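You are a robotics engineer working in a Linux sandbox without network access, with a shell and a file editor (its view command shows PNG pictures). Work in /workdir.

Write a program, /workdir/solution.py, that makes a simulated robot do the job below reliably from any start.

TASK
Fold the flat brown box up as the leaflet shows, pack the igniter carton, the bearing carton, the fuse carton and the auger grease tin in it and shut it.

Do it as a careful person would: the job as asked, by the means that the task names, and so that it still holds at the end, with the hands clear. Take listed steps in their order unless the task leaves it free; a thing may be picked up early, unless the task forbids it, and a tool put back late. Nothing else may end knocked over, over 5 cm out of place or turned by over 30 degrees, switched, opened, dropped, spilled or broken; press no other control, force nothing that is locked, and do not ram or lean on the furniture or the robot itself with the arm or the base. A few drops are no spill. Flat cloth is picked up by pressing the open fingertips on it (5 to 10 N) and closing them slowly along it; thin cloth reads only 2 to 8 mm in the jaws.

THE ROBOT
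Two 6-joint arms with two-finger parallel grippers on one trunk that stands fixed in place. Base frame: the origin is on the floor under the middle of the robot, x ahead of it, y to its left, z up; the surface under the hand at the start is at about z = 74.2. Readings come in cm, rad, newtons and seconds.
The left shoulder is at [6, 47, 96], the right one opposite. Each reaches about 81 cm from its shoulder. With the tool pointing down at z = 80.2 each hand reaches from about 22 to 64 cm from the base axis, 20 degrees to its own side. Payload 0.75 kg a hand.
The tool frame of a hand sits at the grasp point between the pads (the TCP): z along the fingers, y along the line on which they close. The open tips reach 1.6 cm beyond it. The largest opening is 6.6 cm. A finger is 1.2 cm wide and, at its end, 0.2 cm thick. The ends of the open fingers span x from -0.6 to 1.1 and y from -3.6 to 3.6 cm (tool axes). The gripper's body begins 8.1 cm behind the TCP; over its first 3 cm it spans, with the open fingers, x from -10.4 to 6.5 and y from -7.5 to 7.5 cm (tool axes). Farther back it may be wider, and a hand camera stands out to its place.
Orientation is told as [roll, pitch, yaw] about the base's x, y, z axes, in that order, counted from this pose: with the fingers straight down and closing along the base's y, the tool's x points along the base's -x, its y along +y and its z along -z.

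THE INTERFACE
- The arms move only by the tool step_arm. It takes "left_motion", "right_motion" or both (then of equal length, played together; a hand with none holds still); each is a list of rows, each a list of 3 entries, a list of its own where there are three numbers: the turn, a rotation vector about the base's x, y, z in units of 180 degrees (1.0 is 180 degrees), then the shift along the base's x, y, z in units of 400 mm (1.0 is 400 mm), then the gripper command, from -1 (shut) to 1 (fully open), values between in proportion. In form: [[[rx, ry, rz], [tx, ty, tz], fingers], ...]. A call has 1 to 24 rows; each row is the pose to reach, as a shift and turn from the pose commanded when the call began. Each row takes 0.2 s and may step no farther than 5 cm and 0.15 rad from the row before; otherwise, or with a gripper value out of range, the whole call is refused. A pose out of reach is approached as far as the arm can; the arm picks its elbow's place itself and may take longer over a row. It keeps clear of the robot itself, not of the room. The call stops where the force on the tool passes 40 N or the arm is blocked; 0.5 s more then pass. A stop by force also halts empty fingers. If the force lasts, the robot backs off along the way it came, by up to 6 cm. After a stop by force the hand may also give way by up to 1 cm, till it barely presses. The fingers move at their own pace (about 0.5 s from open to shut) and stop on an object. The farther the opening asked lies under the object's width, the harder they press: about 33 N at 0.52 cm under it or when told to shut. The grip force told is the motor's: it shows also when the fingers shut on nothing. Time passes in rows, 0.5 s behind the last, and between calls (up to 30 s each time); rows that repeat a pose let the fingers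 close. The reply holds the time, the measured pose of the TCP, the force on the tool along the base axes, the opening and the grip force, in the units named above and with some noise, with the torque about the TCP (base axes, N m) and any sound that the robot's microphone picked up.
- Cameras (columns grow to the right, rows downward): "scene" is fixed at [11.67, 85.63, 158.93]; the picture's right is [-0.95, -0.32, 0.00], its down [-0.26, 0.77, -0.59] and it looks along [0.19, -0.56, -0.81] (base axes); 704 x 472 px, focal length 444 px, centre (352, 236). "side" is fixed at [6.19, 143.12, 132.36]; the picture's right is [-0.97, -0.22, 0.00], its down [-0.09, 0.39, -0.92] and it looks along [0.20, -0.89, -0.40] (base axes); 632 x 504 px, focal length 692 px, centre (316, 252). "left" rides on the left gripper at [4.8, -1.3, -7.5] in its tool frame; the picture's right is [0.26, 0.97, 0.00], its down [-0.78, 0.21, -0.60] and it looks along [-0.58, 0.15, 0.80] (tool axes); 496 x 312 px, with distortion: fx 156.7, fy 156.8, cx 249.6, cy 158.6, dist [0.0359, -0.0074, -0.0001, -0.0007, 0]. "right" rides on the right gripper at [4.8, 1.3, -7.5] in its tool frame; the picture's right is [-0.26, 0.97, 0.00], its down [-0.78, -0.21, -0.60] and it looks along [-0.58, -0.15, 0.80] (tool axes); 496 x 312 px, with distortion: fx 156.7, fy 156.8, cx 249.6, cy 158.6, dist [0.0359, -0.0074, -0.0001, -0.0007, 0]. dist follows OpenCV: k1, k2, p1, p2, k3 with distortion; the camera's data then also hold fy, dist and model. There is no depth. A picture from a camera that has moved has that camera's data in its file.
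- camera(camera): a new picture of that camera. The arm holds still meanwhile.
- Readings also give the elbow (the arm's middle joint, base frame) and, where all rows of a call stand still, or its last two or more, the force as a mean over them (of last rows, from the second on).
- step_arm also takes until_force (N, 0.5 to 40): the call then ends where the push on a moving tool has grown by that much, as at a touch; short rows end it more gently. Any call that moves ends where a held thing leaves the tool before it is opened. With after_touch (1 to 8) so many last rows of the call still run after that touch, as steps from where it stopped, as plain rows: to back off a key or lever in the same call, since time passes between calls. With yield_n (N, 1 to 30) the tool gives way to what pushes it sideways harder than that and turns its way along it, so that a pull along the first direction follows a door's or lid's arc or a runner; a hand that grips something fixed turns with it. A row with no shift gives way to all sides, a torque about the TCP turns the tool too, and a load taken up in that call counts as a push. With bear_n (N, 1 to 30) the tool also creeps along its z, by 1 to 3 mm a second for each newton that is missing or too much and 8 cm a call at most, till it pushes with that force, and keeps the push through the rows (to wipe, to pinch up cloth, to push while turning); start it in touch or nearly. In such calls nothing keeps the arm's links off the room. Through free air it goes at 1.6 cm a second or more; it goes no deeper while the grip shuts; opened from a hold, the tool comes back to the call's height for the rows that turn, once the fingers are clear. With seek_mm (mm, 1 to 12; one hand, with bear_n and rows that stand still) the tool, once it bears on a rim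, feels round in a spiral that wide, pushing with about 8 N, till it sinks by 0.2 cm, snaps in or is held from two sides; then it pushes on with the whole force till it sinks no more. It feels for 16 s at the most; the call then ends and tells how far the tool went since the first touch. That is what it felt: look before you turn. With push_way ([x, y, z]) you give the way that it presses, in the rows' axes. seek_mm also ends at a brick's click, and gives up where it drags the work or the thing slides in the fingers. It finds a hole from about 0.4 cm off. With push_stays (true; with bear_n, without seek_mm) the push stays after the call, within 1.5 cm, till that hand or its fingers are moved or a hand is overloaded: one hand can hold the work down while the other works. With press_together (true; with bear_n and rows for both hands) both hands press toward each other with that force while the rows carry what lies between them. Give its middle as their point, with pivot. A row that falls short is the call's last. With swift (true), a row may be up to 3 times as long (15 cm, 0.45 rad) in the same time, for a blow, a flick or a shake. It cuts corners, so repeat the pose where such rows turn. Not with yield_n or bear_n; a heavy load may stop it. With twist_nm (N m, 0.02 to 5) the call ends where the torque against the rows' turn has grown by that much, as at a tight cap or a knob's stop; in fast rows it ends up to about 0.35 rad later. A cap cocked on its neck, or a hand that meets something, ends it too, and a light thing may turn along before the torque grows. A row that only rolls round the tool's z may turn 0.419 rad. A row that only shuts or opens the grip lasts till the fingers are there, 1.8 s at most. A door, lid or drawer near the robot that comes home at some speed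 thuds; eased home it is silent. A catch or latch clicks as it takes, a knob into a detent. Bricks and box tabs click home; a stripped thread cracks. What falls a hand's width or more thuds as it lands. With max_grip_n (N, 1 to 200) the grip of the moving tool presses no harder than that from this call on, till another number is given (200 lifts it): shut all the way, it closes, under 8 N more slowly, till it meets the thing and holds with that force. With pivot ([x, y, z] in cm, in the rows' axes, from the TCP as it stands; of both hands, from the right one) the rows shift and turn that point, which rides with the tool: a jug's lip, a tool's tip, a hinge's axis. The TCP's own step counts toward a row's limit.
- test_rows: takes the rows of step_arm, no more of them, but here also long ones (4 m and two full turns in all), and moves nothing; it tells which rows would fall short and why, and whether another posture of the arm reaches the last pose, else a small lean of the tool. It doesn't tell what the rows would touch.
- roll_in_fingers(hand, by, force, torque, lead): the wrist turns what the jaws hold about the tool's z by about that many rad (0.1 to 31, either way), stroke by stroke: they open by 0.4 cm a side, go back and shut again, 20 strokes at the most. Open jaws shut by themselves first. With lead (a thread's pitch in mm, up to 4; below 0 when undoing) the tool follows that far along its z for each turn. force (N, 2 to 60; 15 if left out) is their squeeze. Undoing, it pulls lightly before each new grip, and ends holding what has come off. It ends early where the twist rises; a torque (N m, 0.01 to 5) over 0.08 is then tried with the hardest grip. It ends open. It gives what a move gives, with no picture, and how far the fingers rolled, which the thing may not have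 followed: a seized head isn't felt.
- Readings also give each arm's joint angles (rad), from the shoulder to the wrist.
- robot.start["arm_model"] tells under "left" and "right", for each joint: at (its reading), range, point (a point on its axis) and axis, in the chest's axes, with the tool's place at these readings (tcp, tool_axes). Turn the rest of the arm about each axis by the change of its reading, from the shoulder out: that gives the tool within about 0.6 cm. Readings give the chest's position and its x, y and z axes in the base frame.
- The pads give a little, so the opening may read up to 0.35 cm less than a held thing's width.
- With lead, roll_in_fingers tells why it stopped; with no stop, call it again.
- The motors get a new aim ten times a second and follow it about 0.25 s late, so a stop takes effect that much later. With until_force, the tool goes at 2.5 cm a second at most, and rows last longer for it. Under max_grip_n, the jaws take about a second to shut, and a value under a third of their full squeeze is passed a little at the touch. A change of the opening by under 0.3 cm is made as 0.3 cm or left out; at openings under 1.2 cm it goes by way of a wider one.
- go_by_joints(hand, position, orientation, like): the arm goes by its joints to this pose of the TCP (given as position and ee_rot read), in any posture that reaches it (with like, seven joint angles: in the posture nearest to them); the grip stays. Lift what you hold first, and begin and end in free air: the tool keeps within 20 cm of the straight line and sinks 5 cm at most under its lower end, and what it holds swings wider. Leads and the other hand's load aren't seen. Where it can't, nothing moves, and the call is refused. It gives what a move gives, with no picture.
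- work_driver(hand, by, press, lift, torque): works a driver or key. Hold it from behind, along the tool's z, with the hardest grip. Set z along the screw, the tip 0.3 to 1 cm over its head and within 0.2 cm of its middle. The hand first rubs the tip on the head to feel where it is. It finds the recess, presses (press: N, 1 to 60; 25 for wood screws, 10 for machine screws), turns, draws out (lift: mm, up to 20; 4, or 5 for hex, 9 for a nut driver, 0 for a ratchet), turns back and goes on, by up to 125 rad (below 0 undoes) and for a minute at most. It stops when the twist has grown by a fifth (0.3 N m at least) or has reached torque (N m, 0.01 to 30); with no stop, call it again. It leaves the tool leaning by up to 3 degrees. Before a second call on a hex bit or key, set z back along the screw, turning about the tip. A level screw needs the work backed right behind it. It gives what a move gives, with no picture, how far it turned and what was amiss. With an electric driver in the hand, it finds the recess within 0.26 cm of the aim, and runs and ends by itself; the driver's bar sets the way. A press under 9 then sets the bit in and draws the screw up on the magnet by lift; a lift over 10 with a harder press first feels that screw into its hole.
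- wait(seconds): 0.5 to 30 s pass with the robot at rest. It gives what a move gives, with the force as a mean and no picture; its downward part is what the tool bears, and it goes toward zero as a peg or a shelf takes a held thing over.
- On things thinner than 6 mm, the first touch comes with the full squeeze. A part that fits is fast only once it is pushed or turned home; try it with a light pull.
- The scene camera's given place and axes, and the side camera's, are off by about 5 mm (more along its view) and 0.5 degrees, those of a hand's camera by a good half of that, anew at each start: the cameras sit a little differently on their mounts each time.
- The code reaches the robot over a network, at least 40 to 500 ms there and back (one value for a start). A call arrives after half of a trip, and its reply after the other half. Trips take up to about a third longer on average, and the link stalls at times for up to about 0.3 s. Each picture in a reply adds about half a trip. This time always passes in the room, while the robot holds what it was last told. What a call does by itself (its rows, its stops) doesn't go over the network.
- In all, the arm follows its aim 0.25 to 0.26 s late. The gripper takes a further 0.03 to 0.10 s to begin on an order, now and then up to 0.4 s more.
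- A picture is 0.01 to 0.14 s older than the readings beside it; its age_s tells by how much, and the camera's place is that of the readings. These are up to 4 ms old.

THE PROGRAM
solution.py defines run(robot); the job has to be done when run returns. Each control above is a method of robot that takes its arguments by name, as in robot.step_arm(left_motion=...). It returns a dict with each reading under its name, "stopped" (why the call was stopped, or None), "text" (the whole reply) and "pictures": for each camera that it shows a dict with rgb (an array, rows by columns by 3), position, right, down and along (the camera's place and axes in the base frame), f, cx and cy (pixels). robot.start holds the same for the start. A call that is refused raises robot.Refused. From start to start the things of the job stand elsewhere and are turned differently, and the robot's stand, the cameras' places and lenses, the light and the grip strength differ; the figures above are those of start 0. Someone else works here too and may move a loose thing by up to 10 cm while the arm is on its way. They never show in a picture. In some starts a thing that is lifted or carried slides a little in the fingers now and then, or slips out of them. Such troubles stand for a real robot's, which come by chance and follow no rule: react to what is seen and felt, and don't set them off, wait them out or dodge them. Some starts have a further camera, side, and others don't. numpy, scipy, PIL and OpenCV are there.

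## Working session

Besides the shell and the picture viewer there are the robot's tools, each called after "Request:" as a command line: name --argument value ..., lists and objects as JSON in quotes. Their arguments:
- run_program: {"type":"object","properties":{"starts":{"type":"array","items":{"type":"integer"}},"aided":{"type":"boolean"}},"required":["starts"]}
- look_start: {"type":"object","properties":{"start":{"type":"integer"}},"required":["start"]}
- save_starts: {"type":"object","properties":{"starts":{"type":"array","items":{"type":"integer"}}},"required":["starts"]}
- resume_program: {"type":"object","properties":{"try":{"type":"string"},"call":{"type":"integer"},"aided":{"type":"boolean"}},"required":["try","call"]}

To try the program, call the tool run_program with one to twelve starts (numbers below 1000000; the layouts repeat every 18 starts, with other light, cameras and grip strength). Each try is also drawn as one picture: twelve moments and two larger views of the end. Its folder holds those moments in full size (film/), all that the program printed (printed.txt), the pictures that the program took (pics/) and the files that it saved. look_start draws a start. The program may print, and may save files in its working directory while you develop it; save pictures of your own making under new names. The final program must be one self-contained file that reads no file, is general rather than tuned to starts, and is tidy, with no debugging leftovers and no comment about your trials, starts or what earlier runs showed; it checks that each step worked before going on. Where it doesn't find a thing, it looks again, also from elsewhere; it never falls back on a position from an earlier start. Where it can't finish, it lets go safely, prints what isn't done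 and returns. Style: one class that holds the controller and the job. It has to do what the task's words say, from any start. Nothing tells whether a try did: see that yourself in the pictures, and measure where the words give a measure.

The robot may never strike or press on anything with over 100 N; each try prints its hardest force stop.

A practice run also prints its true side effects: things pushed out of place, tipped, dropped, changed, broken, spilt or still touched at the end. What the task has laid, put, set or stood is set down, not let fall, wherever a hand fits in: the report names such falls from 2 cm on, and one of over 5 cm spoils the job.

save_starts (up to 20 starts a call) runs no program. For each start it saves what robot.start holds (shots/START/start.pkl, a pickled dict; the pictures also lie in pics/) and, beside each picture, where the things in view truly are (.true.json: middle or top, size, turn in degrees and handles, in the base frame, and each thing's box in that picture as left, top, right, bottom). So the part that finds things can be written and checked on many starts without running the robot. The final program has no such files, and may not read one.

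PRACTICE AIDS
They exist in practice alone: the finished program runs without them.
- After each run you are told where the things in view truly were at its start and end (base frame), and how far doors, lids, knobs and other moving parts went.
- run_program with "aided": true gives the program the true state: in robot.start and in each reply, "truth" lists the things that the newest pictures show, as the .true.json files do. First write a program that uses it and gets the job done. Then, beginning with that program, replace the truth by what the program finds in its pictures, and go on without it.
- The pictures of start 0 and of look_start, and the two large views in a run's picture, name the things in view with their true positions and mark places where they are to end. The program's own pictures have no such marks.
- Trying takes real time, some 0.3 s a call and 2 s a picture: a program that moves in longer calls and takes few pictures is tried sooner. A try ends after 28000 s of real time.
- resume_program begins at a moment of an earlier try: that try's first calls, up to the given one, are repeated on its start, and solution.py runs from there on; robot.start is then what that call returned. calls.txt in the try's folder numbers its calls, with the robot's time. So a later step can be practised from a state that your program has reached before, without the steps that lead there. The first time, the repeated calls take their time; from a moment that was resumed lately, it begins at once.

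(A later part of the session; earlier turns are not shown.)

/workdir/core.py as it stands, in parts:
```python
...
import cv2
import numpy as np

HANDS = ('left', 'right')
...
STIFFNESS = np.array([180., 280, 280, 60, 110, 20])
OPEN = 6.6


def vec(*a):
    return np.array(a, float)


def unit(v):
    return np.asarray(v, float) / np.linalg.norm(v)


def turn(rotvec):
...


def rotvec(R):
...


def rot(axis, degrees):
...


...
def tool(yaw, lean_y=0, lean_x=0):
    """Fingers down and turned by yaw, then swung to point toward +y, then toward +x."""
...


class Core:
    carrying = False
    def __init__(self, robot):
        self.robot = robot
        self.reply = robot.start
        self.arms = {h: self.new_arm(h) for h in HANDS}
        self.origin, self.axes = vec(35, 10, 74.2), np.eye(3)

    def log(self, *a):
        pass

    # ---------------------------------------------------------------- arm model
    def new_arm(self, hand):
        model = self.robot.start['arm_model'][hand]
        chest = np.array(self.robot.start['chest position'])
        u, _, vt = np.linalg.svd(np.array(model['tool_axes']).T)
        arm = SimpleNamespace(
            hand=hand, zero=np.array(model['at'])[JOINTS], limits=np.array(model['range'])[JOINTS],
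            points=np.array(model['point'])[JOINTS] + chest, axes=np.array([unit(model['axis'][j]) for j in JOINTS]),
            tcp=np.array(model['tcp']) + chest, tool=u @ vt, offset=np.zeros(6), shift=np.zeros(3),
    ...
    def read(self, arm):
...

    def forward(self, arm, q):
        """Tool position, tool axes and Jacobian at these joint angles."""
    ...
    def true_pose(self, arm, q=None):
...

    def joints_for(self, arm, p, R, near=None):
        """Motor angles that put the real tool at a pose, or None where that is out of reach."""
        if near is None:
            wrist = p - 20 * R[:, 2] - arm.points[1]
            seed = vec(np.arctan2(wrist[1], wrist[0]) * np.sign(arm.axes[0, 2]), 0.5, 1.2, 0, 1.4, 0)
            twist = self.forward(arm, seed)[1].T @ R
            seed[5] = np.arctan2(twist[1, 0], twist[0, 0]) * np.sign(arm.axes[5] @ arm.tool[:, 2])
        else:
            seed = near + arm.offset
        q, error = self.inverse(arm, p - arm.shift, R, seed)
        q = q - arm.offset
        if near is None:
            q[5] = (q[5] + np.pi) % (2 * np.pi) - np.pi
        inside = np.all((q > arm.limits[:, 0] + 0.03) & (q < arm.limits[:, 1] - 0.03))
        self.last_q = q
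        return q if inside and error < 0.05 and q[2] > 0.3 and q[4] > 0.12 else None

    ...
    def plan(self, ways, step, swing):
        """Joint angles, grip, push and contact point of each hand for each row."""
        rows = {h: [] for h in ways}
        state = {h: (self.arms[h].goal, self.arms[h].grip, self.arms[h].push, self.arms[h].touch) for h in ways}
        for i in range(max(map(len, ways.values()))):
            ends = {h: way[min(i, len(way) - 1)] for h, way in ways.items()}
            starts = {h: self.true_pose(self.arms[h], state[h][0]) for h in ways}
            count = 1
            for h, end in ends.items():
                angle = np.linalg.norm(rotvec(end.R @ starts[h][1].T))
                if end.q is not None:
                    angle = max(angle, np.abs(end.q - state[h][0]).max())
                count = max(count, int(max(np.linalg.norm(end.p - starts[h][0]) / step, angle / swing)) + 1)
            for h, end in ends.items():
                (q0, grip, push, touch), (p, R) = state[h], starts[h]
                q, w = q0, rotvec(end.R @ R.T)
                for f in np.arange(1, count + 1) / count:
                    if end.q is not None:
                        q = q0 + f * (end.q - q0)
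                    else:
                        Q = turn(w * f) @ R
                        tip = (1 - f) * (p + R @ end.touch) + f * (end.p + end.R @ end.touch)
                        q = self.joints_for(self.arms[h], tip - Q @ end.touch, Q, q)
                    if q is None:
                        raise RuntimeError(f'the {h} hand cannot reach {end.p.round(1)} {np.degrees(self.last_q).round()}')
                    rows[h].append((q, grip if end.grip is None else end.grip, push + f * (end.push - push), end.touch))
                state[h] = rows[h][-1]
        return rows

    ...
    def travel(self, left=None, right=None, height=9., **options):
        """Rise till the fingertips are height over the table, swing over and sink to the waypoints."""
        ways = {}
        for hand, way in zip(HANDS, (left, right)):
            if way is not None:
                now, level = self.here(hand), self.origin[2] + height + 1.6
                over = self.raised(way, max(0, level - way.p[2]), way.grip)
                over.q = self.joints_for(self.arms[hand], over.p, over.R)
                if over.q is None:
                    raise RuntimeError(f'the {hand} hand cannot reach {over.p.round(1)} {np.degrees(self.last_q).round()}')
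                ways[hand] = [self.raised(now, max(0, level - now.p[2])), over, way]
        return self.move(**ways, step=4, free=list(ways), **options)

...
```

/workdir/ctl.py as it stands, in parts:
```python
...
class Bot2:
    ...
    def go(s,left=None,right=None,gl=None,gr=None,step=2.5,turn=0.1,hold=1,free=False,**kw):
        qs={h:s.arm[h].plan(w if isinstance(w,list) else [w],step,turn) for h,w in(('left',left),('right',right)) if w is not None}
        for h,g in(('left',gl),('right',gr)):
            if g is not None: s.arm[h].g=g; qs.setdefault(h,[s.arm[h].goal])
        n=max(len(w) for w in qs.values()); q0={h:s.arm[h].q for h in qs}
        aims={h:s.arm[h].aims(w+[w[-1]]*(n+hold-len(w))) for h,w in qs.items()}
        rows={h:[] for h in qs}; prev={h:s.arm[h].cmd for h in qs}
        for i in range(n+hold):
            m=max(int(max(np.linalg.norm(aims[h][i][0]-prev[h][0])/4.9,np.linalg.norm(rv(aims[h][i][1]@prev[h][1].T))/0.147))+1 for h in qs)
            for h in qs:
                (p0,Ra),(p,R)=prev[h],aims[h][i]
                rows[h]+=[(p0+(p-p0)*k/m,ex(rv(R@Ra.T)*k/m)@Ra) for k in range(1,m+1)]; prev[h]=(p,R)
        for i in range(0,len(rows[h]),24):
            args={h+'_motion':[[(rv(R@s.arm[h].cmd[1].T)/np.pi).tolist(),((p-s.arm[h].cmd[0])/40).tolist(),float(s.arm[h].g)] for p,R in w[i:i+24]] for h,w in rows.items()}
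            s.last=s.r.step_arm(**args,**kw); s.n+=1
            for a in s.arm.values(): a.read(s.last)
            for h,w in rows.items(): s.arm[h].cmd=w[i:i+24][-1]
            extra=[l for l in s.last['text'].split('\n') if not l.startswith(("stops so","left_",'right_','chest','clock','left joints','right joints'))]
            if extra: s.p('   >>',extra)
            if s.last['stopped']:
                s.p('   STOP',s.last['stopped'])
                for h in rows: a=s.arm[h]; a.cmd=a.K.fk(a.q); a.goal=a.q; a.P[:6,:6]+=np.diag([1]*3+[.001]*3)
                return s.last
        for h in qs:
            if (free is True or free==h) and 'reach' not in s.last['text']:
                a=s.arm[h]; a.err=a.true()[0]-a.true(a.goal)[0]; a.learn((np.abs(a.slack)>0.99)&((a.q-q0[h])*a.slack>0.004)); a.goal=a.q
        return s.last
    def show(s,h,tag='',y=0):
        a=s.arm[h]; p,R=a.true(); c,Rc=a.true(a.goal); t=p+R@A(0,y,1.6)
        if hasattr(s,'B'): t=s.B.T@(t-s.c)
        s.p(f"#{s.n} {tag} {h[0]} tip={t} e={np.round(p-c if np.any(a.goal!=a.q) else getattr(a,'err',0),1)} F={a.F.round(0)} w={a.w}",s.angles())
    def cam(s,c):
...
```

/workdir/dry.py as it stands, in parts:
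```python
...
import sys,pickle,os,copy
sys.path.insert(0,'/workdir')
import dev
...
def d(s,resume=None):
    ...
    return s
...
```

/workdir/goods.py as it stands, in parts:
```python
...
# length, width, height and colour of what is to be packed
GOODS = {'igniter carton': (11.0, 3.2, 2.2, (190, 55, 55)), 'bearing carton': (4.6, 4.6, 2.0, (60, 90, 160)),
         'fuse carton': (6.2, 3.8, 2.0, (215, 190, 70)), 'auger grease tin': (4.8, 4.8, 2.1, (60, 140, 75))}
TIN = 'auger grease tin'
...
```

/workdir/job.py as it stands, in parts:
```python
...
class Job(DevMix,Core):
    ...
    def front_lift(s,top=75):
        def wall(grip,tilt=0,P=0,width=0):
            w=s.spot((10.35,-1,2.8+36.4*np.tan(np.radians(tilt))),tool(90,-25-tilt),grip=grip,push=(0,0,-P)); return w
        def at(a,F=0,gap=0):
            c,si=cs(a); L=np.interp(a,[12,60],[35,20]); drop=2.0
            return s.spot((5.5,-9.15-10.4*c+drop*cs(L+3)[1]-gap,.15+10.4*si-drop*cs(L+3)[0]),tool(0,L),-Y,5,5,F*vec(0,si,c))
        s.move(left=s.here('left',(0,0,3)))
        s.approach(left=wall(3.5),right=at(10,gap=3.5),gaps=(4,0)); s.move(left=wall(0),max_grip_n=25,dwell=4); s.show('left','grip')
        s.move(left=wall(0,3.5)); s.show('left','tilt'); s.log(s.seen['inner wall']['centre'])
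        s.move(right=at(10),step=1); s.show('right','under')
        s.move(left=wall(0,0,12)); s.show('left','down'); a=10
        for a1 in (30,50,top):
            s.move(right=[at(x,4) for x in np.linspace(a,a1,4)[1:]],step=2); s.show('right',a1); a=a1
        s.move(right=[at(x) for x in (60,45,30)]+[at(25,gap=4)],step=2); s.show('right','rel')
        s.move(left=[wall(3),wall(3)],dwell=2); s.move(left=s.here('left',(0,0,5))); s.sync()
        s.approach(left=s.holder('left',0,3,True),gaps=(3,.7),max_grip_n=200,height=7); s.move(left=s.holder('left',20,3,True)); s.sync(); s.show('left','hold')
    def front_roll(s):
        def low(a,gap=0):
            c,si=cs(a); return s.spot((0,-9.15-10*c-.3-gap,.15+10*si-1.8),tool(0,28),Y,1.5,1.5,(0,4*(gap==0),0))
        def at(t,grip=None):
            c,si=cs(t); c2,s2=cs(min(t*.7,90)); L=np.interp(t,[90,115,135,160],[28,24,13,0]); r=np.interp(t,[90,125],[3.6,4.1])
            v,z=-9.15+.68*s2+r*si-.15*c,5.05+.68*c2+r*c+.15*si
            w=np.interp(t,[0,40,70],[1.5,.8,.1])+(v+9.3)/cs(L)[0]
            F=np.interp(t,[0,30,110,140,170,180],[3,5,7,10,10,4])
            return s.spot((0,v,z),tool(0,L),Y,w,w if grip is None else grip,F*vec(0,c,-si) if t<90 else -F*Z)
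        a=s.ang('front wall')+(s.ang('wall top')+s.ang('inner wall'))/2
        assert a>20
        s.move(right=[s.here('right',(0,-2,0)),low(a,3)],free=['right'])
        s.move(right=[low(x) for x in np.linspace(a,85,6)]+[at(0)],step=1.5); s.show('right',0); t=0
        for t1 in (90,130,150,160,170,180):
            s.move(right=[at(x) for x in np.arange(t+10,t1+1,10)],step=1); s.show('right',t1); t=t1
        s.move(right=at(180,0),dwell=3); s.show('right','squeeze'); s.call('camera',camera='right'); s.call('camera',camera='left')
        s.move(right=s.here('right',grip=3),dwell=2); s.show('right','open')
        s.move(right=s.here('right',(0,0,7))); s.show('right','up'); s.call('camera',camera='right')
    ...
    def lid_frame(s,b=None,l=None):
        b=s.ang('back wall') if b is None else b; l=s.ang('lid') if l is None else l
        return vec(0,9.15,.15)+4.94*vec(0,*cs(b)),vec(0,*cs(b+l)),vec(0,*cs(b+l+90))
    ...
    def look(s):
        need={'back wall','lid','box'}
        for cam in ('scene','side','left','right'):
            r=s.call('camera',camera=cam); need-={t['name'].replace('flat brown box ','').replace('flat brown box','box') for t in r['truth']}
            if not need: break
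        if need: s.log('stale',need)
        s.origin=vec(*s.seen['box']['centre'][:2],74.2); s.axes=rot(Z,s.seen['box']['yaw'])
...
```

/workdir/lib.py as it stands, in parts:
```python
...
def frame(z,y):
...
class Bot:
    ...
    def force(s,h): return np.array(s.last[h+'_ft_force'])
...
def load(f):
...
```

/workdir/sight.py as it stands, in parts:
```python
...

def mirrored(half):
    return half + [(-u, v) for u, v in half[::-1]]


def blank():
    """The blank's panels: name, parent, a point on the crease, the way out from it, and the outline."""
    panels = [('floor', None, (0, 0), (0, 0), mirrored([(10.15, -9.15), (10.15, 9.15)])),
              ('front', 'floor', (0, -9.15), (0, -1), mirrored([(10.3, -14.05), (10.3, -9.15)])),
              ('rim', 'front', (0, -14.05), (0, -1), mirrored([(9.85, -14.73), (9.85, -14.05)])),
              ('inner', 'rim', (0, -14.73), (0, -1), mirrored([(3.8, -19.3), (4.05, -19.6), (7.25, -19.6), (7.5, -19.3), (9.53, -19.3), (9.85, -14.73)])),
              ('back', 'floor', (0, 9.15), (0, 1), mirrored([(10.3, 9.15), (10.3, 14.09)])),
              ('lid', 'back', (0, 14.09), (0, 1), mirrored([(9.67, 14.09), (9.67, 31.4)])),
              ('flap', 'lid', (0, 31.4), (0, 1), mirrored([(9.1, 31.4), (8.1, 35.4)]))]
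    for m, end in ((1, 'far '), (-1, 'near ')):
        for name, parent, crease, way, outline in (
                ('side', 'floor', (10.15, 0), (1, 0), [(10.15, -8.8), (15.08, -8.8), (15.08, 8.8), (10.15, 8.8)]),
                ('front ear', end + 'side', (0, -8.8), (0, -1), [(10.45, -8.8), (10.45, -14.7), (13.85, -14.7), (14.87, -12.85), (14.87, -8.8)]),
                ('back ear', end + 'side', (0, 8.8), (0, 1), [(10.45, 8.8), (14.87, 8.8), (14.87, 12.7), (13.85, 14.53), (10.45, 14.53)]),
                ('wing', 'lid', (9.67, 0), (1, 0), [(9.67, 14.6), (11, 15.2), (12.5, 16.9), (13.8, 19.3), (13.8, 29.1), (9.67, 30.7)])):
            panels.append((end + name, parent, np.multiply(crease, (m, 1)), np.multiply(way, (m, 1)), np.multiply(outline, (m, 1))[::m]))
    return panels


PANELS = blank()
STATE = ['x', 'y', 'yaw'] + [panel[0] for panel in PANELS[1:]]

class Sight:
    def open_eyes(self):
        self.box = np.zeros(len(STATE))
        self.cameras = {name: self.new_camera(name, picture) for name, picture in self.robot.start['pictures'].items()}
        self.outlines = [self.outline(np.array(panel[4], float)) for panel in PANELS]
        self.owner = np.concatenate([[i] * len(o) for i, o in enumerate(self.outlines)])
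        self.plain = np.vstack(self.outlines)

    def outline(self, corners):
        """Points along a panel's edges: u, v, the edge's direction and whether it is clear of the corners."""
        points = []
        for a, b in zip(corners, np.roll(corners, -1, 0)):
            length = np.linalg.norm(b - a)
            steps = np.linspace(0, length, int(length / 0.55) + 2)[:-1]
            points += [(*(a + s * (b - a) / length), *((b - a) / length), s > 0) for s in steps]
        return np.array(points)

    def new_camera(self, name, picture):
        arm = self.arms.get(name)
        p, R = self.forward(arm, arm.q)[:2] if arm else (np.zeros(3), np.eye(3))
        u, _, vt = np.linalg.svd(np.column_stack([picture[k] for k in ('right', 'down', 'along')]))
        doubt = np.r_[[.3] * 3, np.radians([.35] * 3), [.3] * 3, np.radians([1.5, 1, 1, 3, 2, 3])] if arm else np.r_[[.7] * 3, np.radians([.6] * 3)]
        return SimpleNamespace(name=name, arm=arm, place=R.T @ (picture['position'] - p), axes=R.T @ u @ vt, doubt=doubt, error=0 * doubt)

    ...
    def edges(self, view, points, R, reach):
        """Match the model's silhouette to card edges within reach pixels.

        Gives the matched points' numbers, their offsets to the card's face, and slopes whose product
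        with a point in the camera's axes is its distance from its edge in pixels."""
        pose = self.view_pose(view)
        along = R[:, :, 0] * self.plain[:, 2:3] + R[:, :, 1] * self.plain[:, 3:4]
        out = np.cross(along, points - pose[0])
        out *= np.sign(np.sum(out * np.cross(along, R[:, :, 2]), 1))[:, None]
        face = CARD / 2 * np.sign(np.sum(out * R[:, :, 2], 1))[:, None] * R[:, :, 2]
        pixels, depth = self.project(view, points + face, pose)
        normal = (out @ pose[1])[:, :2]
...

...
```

```bash
cd /workdir && mkdir -p old && cp core.py dev.py job.py dry.py sight.py goods.py old/ && mkdir -p src && python3 - <<'E'
core=open('core.py').read(); sight=open('sight.py').read()
head=core[:core.index('class Core')]
body=core[core.index('    # ---------------------------------------------------------------- arm model'):]
body=body.replace("        self.last_q = q\n","").replace("""raise RuntimeError(f'the {h} hand cannot reach {end.p.round(1)} {np.degrees(self.last_q).round()}')""","""raise Trouble(f'the {h} hand cannot reach {end.p.round(1)}')""").replace("""raise RuntimeError(f'the {hand} hand cannot reach {over.p.round(1)} {np.degrees(self.last_q).round()}')""","""raise Trouble(f'the {hand} hand cannot reach {over.p.round(1)}')""")
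body=body.replace("self.origin[2] + height","TABLE + height")
open('src/1_arms.py','w').write('class Part:\n'+body+'\n')
geo=sight[sight.index('def mirrored'):sight.index('class Sight')]
head=head.replace("OPEN = 6.6\n","""OPEN = 6.6
TABLE = 74.2
CARD = 0.3
TIN = 'auger grease tin'
# Length, width and height of each thing to pack, and the length and width of its label or lid.
GOODS = {'igniter carton': (11.0, 3.2, 2.2, 10.0, 2.7), 'bearing carton': (4.6, 4.6, 2.0, 4.1, 3.6),
         'fuse carton': (6.2, 3.8, 2.0, 5.8, 3.2), TIN: (4.8, 4.8, 2.1, 4.8, 4.8)}
""")
open('src/0_head.py','w').write(head+geo+'''class Trouble(Exception):
    """A step cannot be done."""


class Part:
    def __init__(self, robot):
        self.robot = robot
        self.reply = robot.start
        self.arms = {hand: self.new_arm(hand) for hand in HANDS}
        self.carrying = False
        self.cameras = {}
        for name, picture in robot.start['pictures'].items():
            self.cameras[name] = self.new_camera(name, picture)
        self.error_doubt = np.diag(np.concatenate([camera.doubt for camera in self.cameras.values()]) ** 2)
        self.errors = np.zeros(len(self.error_doubt))
        outlines = [self.outline(np.array(panel[4], float)) for panel in PANELS]
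        self.owner = np.concatenate([[i] * len(points) for i, points in enumerate(outlines)])
        self.plain = np.vstack(outlines)
        self.box, self.doubt = np.zeros(len(STATE)), np.zeros(len(STATE))
        self.goods = {}
''')
E
cat > src/2_sight.py <<'E'
class Part:
    # ---------------------------------------------------------------- cameras
    def new_camera(self, name, picture):
        """A camera's mount, and which of the errors to be measured are its own and its arm's."""
        arm = self.arms.get(name)
        p, R = self.forward(arm, arm.q)[:2] if arm else (np.zeros(3), np.eye(3))
        u, _, vt = np.linalg.svd(np.column_stack([picture[k] for k in ('right', 'down', 'along')]))
        doubt = np.r_[[.7] * 3, np.radians([.6] * 3)]
        if arm:
            doubt = np.r_[doubt / 2, [.15] * 3, np.radians([1.5, 1, 1, 3, 2, 3])]
        first = sum(len(camera.doubt) for camera in self.cameras.values())
        return SimpleNamespace(name=name, arm=arm, place=R.T @ (picture['position'] - p), axes=R.T @ u @ vt,
                               doubt=doubt, errors=first + np.arange(len(doubt)))

    def new_view(self, name, picture):
        """A picture without distortion. Its sign is 1 on card, -1 off it and 0 where that can't be told."""
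        K = np.array([[picture['f'], 0, picture['cx'] - .5], [0, picture.get('fy', picture['f']), picture['cy'] - .5], Z])
        rgb = picture['rgb'].astype(np.float32)
        if 'dist' in picture:
            rgb = cv2.undistort(rgb, K, np.array(picture['dist'], float))
        rgb = cv2.GaussianBlur(rgb, (0, 0), 0.8)
        red, green, blue = np.log(rgb + 8).transpose(2, 0, 1)
        a, b, light = red - green, green - blue, rgb.max(2)
        card = (light > 40) & (b > 0.13) & (b < 0.8) & (a > 0.03) & (a < b + 0.1)
        other = ~card & (a + b < 0.2) & (light > np.where(a + b < -0.12, 45, 85))
        camera = self.cameras[name]
        return SimpleNamespace(camera=camera, q=camera.arm.q if camera.arm else None, K=K, rgb=rgb, nudge=np.zeros(6),
                               warmth=rgb[..., 0] - rgb[..., 2], sign=card.astype(np.float32) - other)

    def views(self, *names):
        return [self.new_view(name, self.call('camera', camera=name)['pictures'][name]) for name in names or self.cameras]

    def view_pose(self, view, change=0):
        camera, error = view.camera, self.errors[view.camera.errors] + change
        p, R = camera.place + error[:3], turn(error[3:6]) @ camera.axes
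        if camera.arm:
            P, Q, _ = self.forward(camera.arm, view.q + error[9:])
            p, R = P + error[6:9] + Q @ p, Q @ R
        return p + R @ view.nudge[:3], R @ turn(view.nudge[3:])

    def project(self, view, points, pose=None):
        p, R = pose or self.view_pose(view)
        seen = (points - p) @ R @ view.K.T
        return seen[..., :2] / np.maximum(seen[..., 2:], 0.5), seen[..., 2]

    def from_above(self, view, image, centre, half, height, cell):
        """What a picture shows on a level square about centre, and where each cell of it is."""
        steps = np.arange(-half, half + cell / 2, cell)
        x, y = np.meshgrid(centre[0] + steps, centre[1] + steps)
        pixels, depth = self.project(view, np.dstack([x, y, np.full_like(x, TABLE + height)]))
        pixels[depth < 1] = -9
        return cv2.remap(image, pixels.astype(np.float32), None, cv2.INTER_LINEAR), np.dstack([x, y])

    # ---------------------------------------------------------------- the box's model
    @property
    def origin(self):
        return vec(*self.box[:2], TABLE)

    @property
    def axes(self):
        return rot(Z, self.box[2])

    def angle(self, name):
        return self.box[STATE.index(name)]

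    def expect(self, name, value, doubt):
        self.box[STATE.index(name)], self.doubt[STATE.index(name)] = value, doubt

    def outline(self, corners):
        """Points along a panel's edges: u, v, the edge's direction and whether it is clear of the corners."""
        points = []
        for a, b in zip(corners, np.roll(corners, -1, 0)):
            steps = np.linspace(0, 1, int(np.linalg.norm(b - a) / 0.55) + 2)[:-1]
            points += [(*(a + s * (b - a)), *unit(b - a), s > 0) for s in steps]
        return np.array(points)

    def shape(self, box):
        """Where the edge points of all panels are in the room, and their panels' axes."""
        frames = {'floor': (rot(Z, box[2]), vec(box[0], box[1], TABLE + CARD / 2))}
        for (name, parent, crease, way, _), angle in zip(PANELS[1:], box[3:]):
            (R, t), Q, crease = frames[parent], rot(vec(way[1], -way[0], 0), angle), vec(*crease, 0)
            frames[name] = R @ Q, t + R @ (crease - Q @ crease)
        R, t = (np.array(part)[self.owner] for part in zip(*frames.values()))
        return t + R[:, :, 0] * self.plain[:, :1] + R[:, :, 1] * self.plain[:, 1:2], R

    def silhouette(self, view, points, R, pose=None):
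        pixels, depth = self.project(view, points[:, None] + vec(-.5, .5)[:, None] * CARD * R[:, None, :, 2], pose)
        mask = np.zeros(view.sign.shape, np.uint8)
        pixels, ahead = np.round(pixels * 4).astype(np.int32), depth.min(1) > 0.5
        for i in range(len(PANELS)):
            corners = pixels[ahead & (self.owner == i)].reshape(-1, 2)
            if len(corners):
                cv2.fillConvexPoly(mask, cv2.convexHull(corners), 1, shift=2)
        return mask

    def edges(self, view, points, R, reach):
        """Match the model's silhouette to card edges within reach pixels.

        Gives the matched points' numbers, their offsets to the card's face, and slopes whose product with
        a point in the camera's axes is its distance from its edge in pixels. Notes in the view which points
        the picture bears out (1) or gainsays (-1)."""
        pose = self.view_pose(view)
        along = R[:, :, 0] * self.plain[:, 2:3] + R[:, :, 1] * self.plain[:, 3:4]
        out = np.cross(along, points - pose[0])
        out *= np.sign(np.sum(out * np.cross(along, R[:, :, 2]), 1))[:, None]
        face = CARD / 2 * np.sign(np.sum(out * R[:, :, 2], 1))[:, None] * R[:, :, 2]
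        pixels, depth = self.project(view, points + face, pose)
        normal = (out @ pose[1])[:, :2]
        normal /= np.linalg.norm(normal, axis=1, keepdims=True) + 1e-9

        def profile(image, steps, border=0):
            at = (pixels[:, None] + steps[:, None] * normal[:, None]).astype(np.float32)
            return cv2.remap(image, at, None, cv2.INTER_LINEAR, borderValue=border)

        exposed = profile(self.silhouette(view, points, R, pose), vec(2, 4, 6), 1).max(1) == 0
        exposed &= (depth > 3) & (self.plain[:, 4] > 0)
        steps = np.arange(-reach - 4, reach + 4.1, 0.5)
        warmth, sign = profile(view.warmth, steps), profile(view.sign, steps)
        inside, outside = profile(view.sign, vec(-3, 3)).T
        view.verdict = exposed * np.where(inside * outside < -0.8, np.sign(inside), -1. * (inside * outside > 0.8))
        drop = warmth[:, 7:-9] - warmth[:, 9:-7]
        peak = np.zeros(drop.shape, bool)
        peak[:, 1:-1] = (drop[:, 1:-1] >= drop[:, :-2]) & (drop[:, 1:-1] > drop[:, 2:])
        peak &= (sign[:, 3:-13] > .9) & (sign[:, 14:-2] < -.9) & (sign[:, 16:] < -.9)
        score = drop * peak / (1 + (steps[8:-8] / reach) ** 2)
        which = np.flatnonzero(exposed & (score.max(1) > 3))
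        best = score[which].argmax(1)
        before, top, after = (drop[which, best + k] for k in (-1, 0, 1))
        offset = steps[8:-8][best] + (before - after) / (before - 2 * top + after) / 4 - 0.15
        found = pixels[which] + offset[:, None] * normal[which]
        lines = np.column_stack([normal[which], -np.sum(normal[which] * found, 1)])
        return which, face[which], lines @ view.K / depth[which, None]

    def adjust(self, views, expected, reaches, tune):
        """Fit the box's state, and with tune the cameras' and arms' errors too, to the edges in views."""
        free = np.flatnonzero(self.doubt)
        tuned = slice(len(free), len(free) + len(self.errors))
        firmness = block_diag(np.diag(self.doubt[free] ** -2), np.linalg.inv(self.error_doubt),
                              *[np.diag(np.r_[[.06] * 3, [.002] * 3] ** -2)] * len(views))
        prior = np.r_[expected[free], self.errors, np.zeros(6 * len(views))]
        for reach in reaches:
            points, R = self.shape(self.box)
            moves = np.array([self.shape(self.box + .01 * e)[0] - points for e in np.eye(len(STATE))[free]]) / .01
            rows, gaps = [], []
            for i, view in enumerate(views):
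                which, face, slopes = self.edges(view, points, R, reach)
                p, Q = self.view_pose(view)
                seen = (points[which] + face - p) @ Q
                J, twist = np.zeros((len(which), len(prior))), -np.hstack([slopes, np.cross(seen, slopes)])
                J[:, :len(free)] = np.sum(moves[:, which] * (slopes @ Q.T), 2).T
                for k, change in zip(view.camera.errors, 1e-4 * np.eye(len(view.camera.errors))) if tune else ():
                    moved, turned = self.view_pose(view, change)
                    J[:, tuned.start + k] = twist @ np.r_[(moved - p) @ Q, rotvec(Q.T @ turned)] / 1e-4
                J[:, tuned.stop + 6 * i:][:, :6] = twist
                rows.append(J)
                gaps.append(np.sum(slopes * seen, 1))
            J, gap = np.vstack(rows), np.concatenate(gaps)
            now = np.concatenate([self.box[free], self.errors] + [view.nudge for view in views])
            step = np.zeros(len(now))
            for scale in reach / vec(2, 4, 6, 6):
                weight = 0.25 / (scale ** 2 + (gap + J @ step) ** 2)
                spread = np.linalg.inv((J.T * weight) @ J + firmness)
                step = -spread @ (J.T @ (weight * gap) + firmness @ (now - prior))
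            now += step
            self.box[free], self.errors = now[:len(free)], now[tuned]
            for view, nudge in zip(views, now[tuned.stop:].reshape(-1, 6)):
                view.nudge = nudge
        self.doubt[free] = np.sqrt(np.diag(spread))[:len(free)]
        self.error_doubt = (spread + spread.T)[tuned, tuned] / 2
        for hand, arm in self.arms.items():
            arm.shift, arm.offset = np.split(self.errors[self.cameras[hand].errors[6:]], [3])

    def slide_into_place(self, views, expected):
        """Search the state in coarse steps for the silhouette that covers most card and least else."""
        poses = [self.view_pose(view) for view in views]
        free = np.flatnonzero(self.doubt > np.r_[.7, .7, [3] * (len(STATE) - 2)])

        def worth(box):
            points, R = self.shape(box)
            cover = sum(cv2.sumElems(v.sign * self.silhouette(v, points, R, pose))[0] for v, pose in zip(views, poses))
            return cover - 40 * np.sum(((box - expected)[free] / self.doubt[free]) ** 2)

        ways = list(np.diag(self.doubt)[free])
        for a, b in (('back', 'lid'), ('front', 'inner')):
            if STATE.index(a) in free and STATE.index(b) in free:
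                ways.append(self.doubt[STATE.index(a)] * (np.equal(STATE, a) - 1.25 * np.equal(STATE, b)))
        best = worth(self.box)
        for size in (1, 1, .5, .5, .25, .25, .12, .12):
            for way in ways:
                trials = [self.box + size * k * way for k in (-2, -1, 1, 2)]
                worths = [worth(box) for box in trials]
                if max(worths) > best:
                    best, self.box = max(worths), trials[np.argmax(worths)]

    def borne_out(self, views, *names):
        """The share of the silhouette (of the named panels) that the pictures confirm."""
        mine = np.isin(self.owner, [i for i, panel in enumerate(PANELS) if panel[0] in names or not names])
        verdicts = np.array([view.verdict[mine] for view in views])
        return np.sum(verdicts > 0) / (np.sum(verdicts != 0) + 3)

    def fit(self, views, tune=False):
        """Bring the box's state up to date. Where it isn't near its place, search more widely."""
        expected, doubt, errors = self.box.copy(), self.doubt.copy(), (self.errors, self.error_doubt)
        doubt[3:] = np.where(doubt[3:] > 0, np.hypot(doubt[3:], 2), 0)
        for off in (vec(1, 1, 3), vec(5, 5, 12)):
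            self.box, self.doubt = expected.copy(), np.r_[np.maximum(doubt[:3], off), doubt[3:]]
            self.slide_into_place(views, expected)
            self.adjust(views, expected, (12, 8, 5, 3, 3), tune)
            if self.borne_out(views) > 0.7:
                return True
            self.errors, self.error_doubt = errors
            for view in views:
                view.nudge = np.zeros(6)
        self.doubt = np.maximum(self.doubt, doubt)
        return False

    def find_blank(self, views):
        """Search the whole table for the flat blank, and take a first measure of the arms' errors on it."""
        signs, places = zip(*(self.from_above(view, view.sign, (40, 20), 60, CARD, 1.) for view in views))
        best = (-np.inf,)
        for yaw in range(-180, 180, 4):
            pattern = np.zeros((81, 81), np.float32)
            for panel in PANELS:
                cv2.fillPoly(pattern, [np.round(np.array(panel[4]) @ rot(Z, yaw)[:2, :2].T + 40).astype(np.int32)], 1)
            pattern = 1.5 * pattern - 0.5 * cv2.dilate(pattern, np.ones((7, 7)))
            _, score, _, (column, row) = cv2.minMaxLoc(cv2.filter2D(sum(signs), -1, pattern, borderType=cv2.BORDER_CONSTANT))
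            best = max(best, (score, *places[0][row, column], yaw))
        self.box[:3], self.doubt[:3] = best[1:], (4, 4, 8)
        self.adjust(views, self.box.copy(), (26, 22, 18, 14, 10, 7, 5, 3, 3), True)
        return self.borne_out(views) > 0.7

    # ---------------------------------------------------------------- seeing the goods and the table
    def sightings(self, view, name, centre, half, rise):
        """Misfit, x, y and yaw of white labels with a carton's size and rim colour, or of the tin's green lid."""
        height, size, cell = GOODS[name][2], GOODS[name][3:], 0.12
        rgb, places = self.from_above(view, view.rgb, centre, half, rise + height, cell)
        red, green, blue = rgb.transpose(2, 0, 1)
        image = cv2.morphologyEx(green - np.maximum(red, blue) if name == TIN else rgb.min(2), cv2.MORPH_CLOSE, np.ones((5, 5)))
        for level in range(12, 70, 6) if name == TIN else range(90, 250, 10):
            for contour in cv2.findContours((image > level).astype(np.uint8), cv2.RETR_EXTERNAL, cv2.CHAIN_APPROX_NONE)[0]:
                middle, sides, yaw = cv2.minAreaRect(contour)
                if min(sides) * cell < 1.5:
                    continue
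                full = cv2.contourArea(contour) / np.prod(sides)
                misfit = np.abs(np.sort(sides)[::-1] * cell - size).sum() + 4 * abs(full - (0.785 if name == TIN else 0.95))
                ring = np.round(middle + (contour[:, 0] - middle) * 1.12).astype(int).clip(0, len(rgb) - 1)
                r, g, b = np.median(rgb[ring[:, 1], ring[:, 0]], 0)
                rimmed = {'igniter carton': r > 1.12 * g, 'bearing carton': b > 1.04 * r, 'fuse carton': g > 1.1 * b and r < 1.3 * g}
                if misfit < 1.1 and rimmed.get(name, True):
                    yield (misfit, *(places[0, 0] + cell * np.array(middle)), yaw + 90 * (sides[1] > sides[0]))

    def find_good(self, views, name, centre, half, rise=0.):
        """Where a thing lies (x, y, yaw) by the view that shows it best, or None."""
        found = [(misfit + np.linalg.norm(self.view_pose(view)[0] - (x, y, TABLE)) / 40, x, y, yaw)
                 for view in views for misfit, x, y, yaw in self.sightings(view, name, centre, half, rise)]
        return np.array(min(found)[1:]) if found else None

    def map_table(self, views):
        """Note where the table's top is, and how near the leaflet's foot comes."""
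        top, white = 0, 0
        for view in views:
            rgb, self.places = self.from_above(view, view.rgb, (42, 0), 55, 0, 0.5)
            red, green, blue = rgb.transpose(2, 0, 1)
            top = top + ((blue > 1.12 * red) & (blue > green) & (blue > 45))
            paper = (red > 0.97 * blue) & (red < 1.3 * blue) & (red > 120) & (self.places[..., 0] > 42)
            white = white + cv2.morphologyEx(paper.astype(np.uint8), cv2.MORPH_OPEN, np.ones((3, 3)))
        self.table, self.white = top, white
E
cat > src/3_goods.py <<'E'
class Part:
    # ---------------------------------------------------------------- looking about
    def aloft(self, x, y, height, yaw, lean_y=0, lean_x=0):
        """A waypoint for open fingertips, in the base frame."""
        R = tool(yaw, lean_y, lean_x)
        return SimpleNamespace(p=vec(x, y, TABLE + height) - 1.6 * R[:, 2], R=R, touch=1.6 * Z, grip=OPEN, push=np.zeros(3), q=None)

    def survey(self):
        """Find the blank, the goods and the table's top, and measure the arms' errors."""
        views = [self.new_view(name, picture) for name, picture in self.robot.start['pictures'].items()]
        for left, right in (((33, 24, 25, 0, 0, 5), (33, -18, 25, 0, 0, 5)), ((37, 30, 23, -90, -10), (38, -32, 23, 90)),
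                            ((36, 20, 22, 60, -20, 5), (38, -13, 22, 90, 12)), ((30, 22, 22, -40, 10, 10), (33, -4, 21, -30, 30, 5))):
            self.travel(self.aloft(*left), self.aloft(*right))
            views += self.views(*HANDS)
        views += self.views(*(name for name in self.cameras if name not in HANDS))
        if not self.find_blank(views):
            raise Trouble('the flat box is not to be seen')
        self.map_table(views)
        for name in GOODS:
            self.goods[name] = self.find_good(views, name, (42, -15), 36)
        self.survey_views = views
E
cat > src/9_tail.py <<'E'
class Part:
    def run(self):
        self.survey()
E
sed -i 's/^import numpy as np$/import numpy as np\nfrom scipy.linalg import block_diag/' src/0_head.py
cat > build.py <<'E'
import glob,re
parts=[open(f).read() for f in sorted(glob.glob('/workdir/src/*.py'))]
s=parts[0].replace('class Part:','class BoxPacker:').rstrip()+'\n'
for p in parts[1:]: s+='\n'+p.split('class Part:\n',1)[1].rstrip()+'\n'
s+='\n\ndef run(robot):\n    BoxPacker(robot).run()\n'
open('/workdir/full.py','w').write(s)
E
cat > dev.py <<'E'
import pickle,time,traceback,sys
from full import *
np.set_printoptions(precision=2,suppress=True,linewidth=200)
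NAMES={'front':'front wall','rim':'wall top','inner':'inner wall','back':'back wall','lid':'lid','flap':'lid flap'}
for a,b in(('far','right'),('near','left')): NAMES.update({a+' side':b+' side',a+' front ear':b+' front ear',a+' back ear':b+' back ear',a+' wing':b+' lid wing'})
SHORT=dict(zip(STATE,'x y yaw FW WT IW BW L LF fS fFE fBE fW nS nFE nBE nW'.split()))
class Dev(BoxPacker):
    def dev(s,resume=None):
        s.out=open('log.txt','w'); s.n=0; s.seen={}; s.shown={}; s.t0=time.time()
        if resume: s.__dict__.update(pickle.load(open('/workdir/runs/%s/state_%d.pkl'%resume,'rb')))
        s.note(s.reply); return s
    def save(s,tag=''):
        pickle.dump({k:v for k,v in s.__dict__.items() if k not in('robot','out','reply','t0','shown','survey_views','plain','owner')},open('state_%d.pkl'%s.n,'wb')); s.log('==',tag,'saved',s.n,'clock',s.reply.get('clock'),'real',round(time.time()-s.t0))
    def log(s,*a): print(*a,file=s.out,flush=True)
    def note(s,r):
        for t in r.get('truth',[]): s.seen[t['name'].replace('flat brown box ','').replace('flat brown box','box')]=dict(t,n=s.n)
    def call(s,name,**k):
        r=super().call(name,**k); s.n+=1; s.note(r)
        extra=[l for l in r['text'].split('\n') if l and not l.startswith(("stops so","left_",'right_','chest','clock','left joints','right joints','picture','camera'))]
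        print(s.n,name,sys._getframe(2).f_code.co_name,{h:(s.tipof(h).round(1).tolist(),s.arms[h].force.round().tolist(),s.arms[h].width) for h in HANDS},s.truths(),file=open('texts.txt','a'))
        if extra and name!='camera': s.log('   >>',s.n,' | '.join(extra)[:160])
        return r
    def tipof(s,h):
        a=s.arms[h]; p,R=s.true_pose(a); return s.axes.T@(p+R@a.touch-s.origin)
    def true_state(s):
        t=s.seen.get('box'); 
        if not t: return None
        yaw=t['yaw']
        for n,sg in(('front wall',-1),('back wall',1)):
            if n in s.seen:
                y=np.degrees(np.arctan2(sg*s.seen[n]['axis'][1],sg*s.seen[n]['axis'][0]))
                if abs(y-yaw)<1: yaw=(y+yaw)/2; break
        return np.array([*t['centre'][:2],yaw]+[s.seen.get(NAMES[n],{}).get('now',0) for n in STATE[3:]])
    def truths(s):
        T=s.true_state()
        return '' if T is None else ' '.join(f'{SHORT[n]}={v:.3g}' for n,v in zip(STATE,T) if abs(v)>.9)+f" tilt={s.seen['box']['tilt']}"*(s.seen['box']['tilt']>0)
    def compare(s,views,tag=''):
        T=s.true_state(); o=[]
        for i,n in enumerate(STATE[3:],3):
            stale='?' if T is not None and s.seen.get(NAMES[n],{}).get('n',0)<s.n-4 else ''
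            e=0 if T is None else s.box[i]-T[i]
            if abs(s.box[i]-s.shown.get(n,0))>3 or abs(e-s.shown.get(n+'e',0))>4 and not stale:
                o.append(f'{SHORT[n]}={s.box[i]:.0f}'+(f'~{s.doubt[i]:.0f}' if s.doubt[i]>2.5 else '')+(f'({T[i]:.0f}{stale})' if abs(e)>2.5 else '')); s.shown[n]=s.box[i]; s.shown[n+'e']=e
        s.log(f'#{s.n} {tag}',*s.box[:3].round(1),'' if T is None else 'e'+str((s.box[:3]-T[:3]).round(1)),f'q={s.borne_out(views):.2f}',*o)
    def fit(s,views,tune=False):
        before=s.box.copy(),s.doubt.copy(); ok=super().fit(views,tune); f=sys._getframe(1)
        while f.f_code.co_name in('look','watch','fit'): f=f.f_back
        s.compare(views,f.f_code.co_name+('' if ok else ' BAD'))
        pickle.dump(([(v.camera.name,v.q,v.K,v.rgb.astype('u1')) for v in views],before,s.box,s.errors,s.true_state()),open(f'fit_{s.n}.pkl','wb'))
        return ok
    def stages(s,*fs):
        try:
            for f in fs:
                f=f if isinstance(f,tuple) else (f,)
                f[0](*f[1:]); s.save(f[0].__name__+str(f[1:] or ''))
        except Exception: s.log(traceback.format_exc(limit=-4)); s.log(s.truths())
E
cat > solution.py <<'E'
import sys; sys.path.insert(0,'/workdir')
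from dev import *
def run(robot):
    s=Dev(robot).dev()
    def report():
        V=s.survey_views; s.compare(V)
        for n in GOODS: s.log(n,s.goods[n],None if s.goods[n] is None else s.goods[n]-[*s.seen[n]['centre'][:2],s.seen[n]['yaw']])
        for n,c in s.cameras.items(): e=s.errors[c.errors]; s.log(n,e[:3],np.degrees(e[3:6]),e[6:9],np.degrees(e[9:]))
        pickle.dump((robot.start,[(v.camera.name,v.q,v.K,v.rgb.astype('u1')) for v in V],s.true_state(),s.seen),open('survey.pkl','wb'))
    s.stages(s.survey,report)
E
python3 build.py && python3 - <<'E'
from dev import *
for i in range(18):
    st=pickle.load(open(f'shots/{i}/start.pkl','rb')); s=BoxPacker(SimpleNamespace(start=st))
    V=[s.new_view(n,p) for n,p in st['pictures'].items()]; t=time.time(); ok=s.find_blank(V)
    print(i,s.box[:3],round(s.borne_out(V),2),len(V),round(time.time()-t,1),st['left_position'],st['right_position'])
for left, right in (((33, 24, 25, 0, 0, 5), (33, -18, 25, 0, 0, 5)), ((37, 30, 23, -90, -10), (38, -32, 23, 90)),((36, 20, 22, 60, -20, 5), (38, -13, 22, 90, 12)), ((30, 22, 22, -40, 10, 10), (33, -4, 21, -30, 30, 5))):
    print([np.degrees(s.joints_for(s.arms[h],w.p,w.R)).round() for h,w in zip(HANDS,(s.aloft(*left),s.aloft(*right)))])
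E
```

```text
0 [31.4  32.68 -2.98] 1.0 4 0.5 [36.31, 20.79, 103.44] [28.53, -4.92, 102.32]
1 [43.65 11.69  9.53] 0.98 4 0.7 [28.01, 7.46, 107.0] [48.58, -35.41, 96.92]
2 [34.69 27.89  3.33] 0.99 4 0.7 [33.24, 30.41, 104.27] [34.64, -7.17, 98.19]
3 [ 34.09  24.68 -19.47] 0.99 4 0.6 [32.63, 13.93, 104.08] [33.58, -11.36, 100.99]
4 [36.31  9.29  3.44] 0.99 4 0.4 [34.74, 6.84, 103.14] [34.67, -28.88, 106.02]
5 [47.7  28.1  19.94] 0.99 4 0.7 [34.97, 22.98, 103.92] [34.74, -6.77, 102.17]
6 [ 39.13  18.   -10.64] 1.0 4 0.7 [26.25, 12.38, 107.36] [34.14, -9.35, 102.53]
7 [30.92 24.29  9.21] 0.99 4 0.7 [37.0, 19.46, 97.46] [28.43, -5.68, 107.13]
8 [28.2 28.   4.2] 0.96 4 0.5 [35.54, 22.1, 106.66] [28.48, -5.38, 94.75]
9 [28.94 14.34 22.68] 0.99 4 0.4 [34.26, 8.9, 99.53] [33.37, -25.19, 107.34]
10 [38.22 10.5   0.57] 1.0 4 0.4 [28.85, 2.97, 107.38] [42.88, -27.09, 99.38]
11 [34.24 12.11  8.87] 0.98 4 0.4 [33.66, 10.96, 104.91] [36.51, -20.34, 97.67]
12 [39.75 10.11 23.4 ] 0.99 4 0.4 [28.78, 3.59, 105.13] [36.49, -27.06, 99.71]
13 [ 44.87  22.33 -11.72] 1.0 4 0.5 [35.33, 22.39, 105.42] [32.77, -13.41, 100.55]
14 [33.79 18.83 -8.47] 0.99 4 0.5 [38.11, 17.3, 98.16] [32.62, -13.64, 98.89]
15 [ 29.91  15.49 -20.53] 1.0 4 0.8 [33.43, 11.82, 104.73] [31.29, -16.67, 107.52]
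16 [31.77 14.62 -1.  ] 0.99 4 0.6 [27.98, 7.63, 107.56] [35.98, -21.26, 97.65]
17 [39.05 25.36 10.94] 0.99 4 0.5 [32.34, 14.54, 105.36] [36.79, -19.86, 98.61]
[array([ 41.,  -3., 103.,   2.,  78.,  45.]), array([48.,  6., 94., -2., 79., 53.])]
[array([ 22.,  -2., 107.,  15.,  73., -67.]), array([ 24.,   1., 104.,   2.,  77., -62.])]
[array([ 33.,  -0., 109.,  22.,  59.,  89.]), array([ 42.,  16.,  85.,  11.,  72., -46.])]
[array([ 53.,   1., 106.,  -9.,  78.,  22.]), array([51., 14., 96., 22., 46., 72.])]
```

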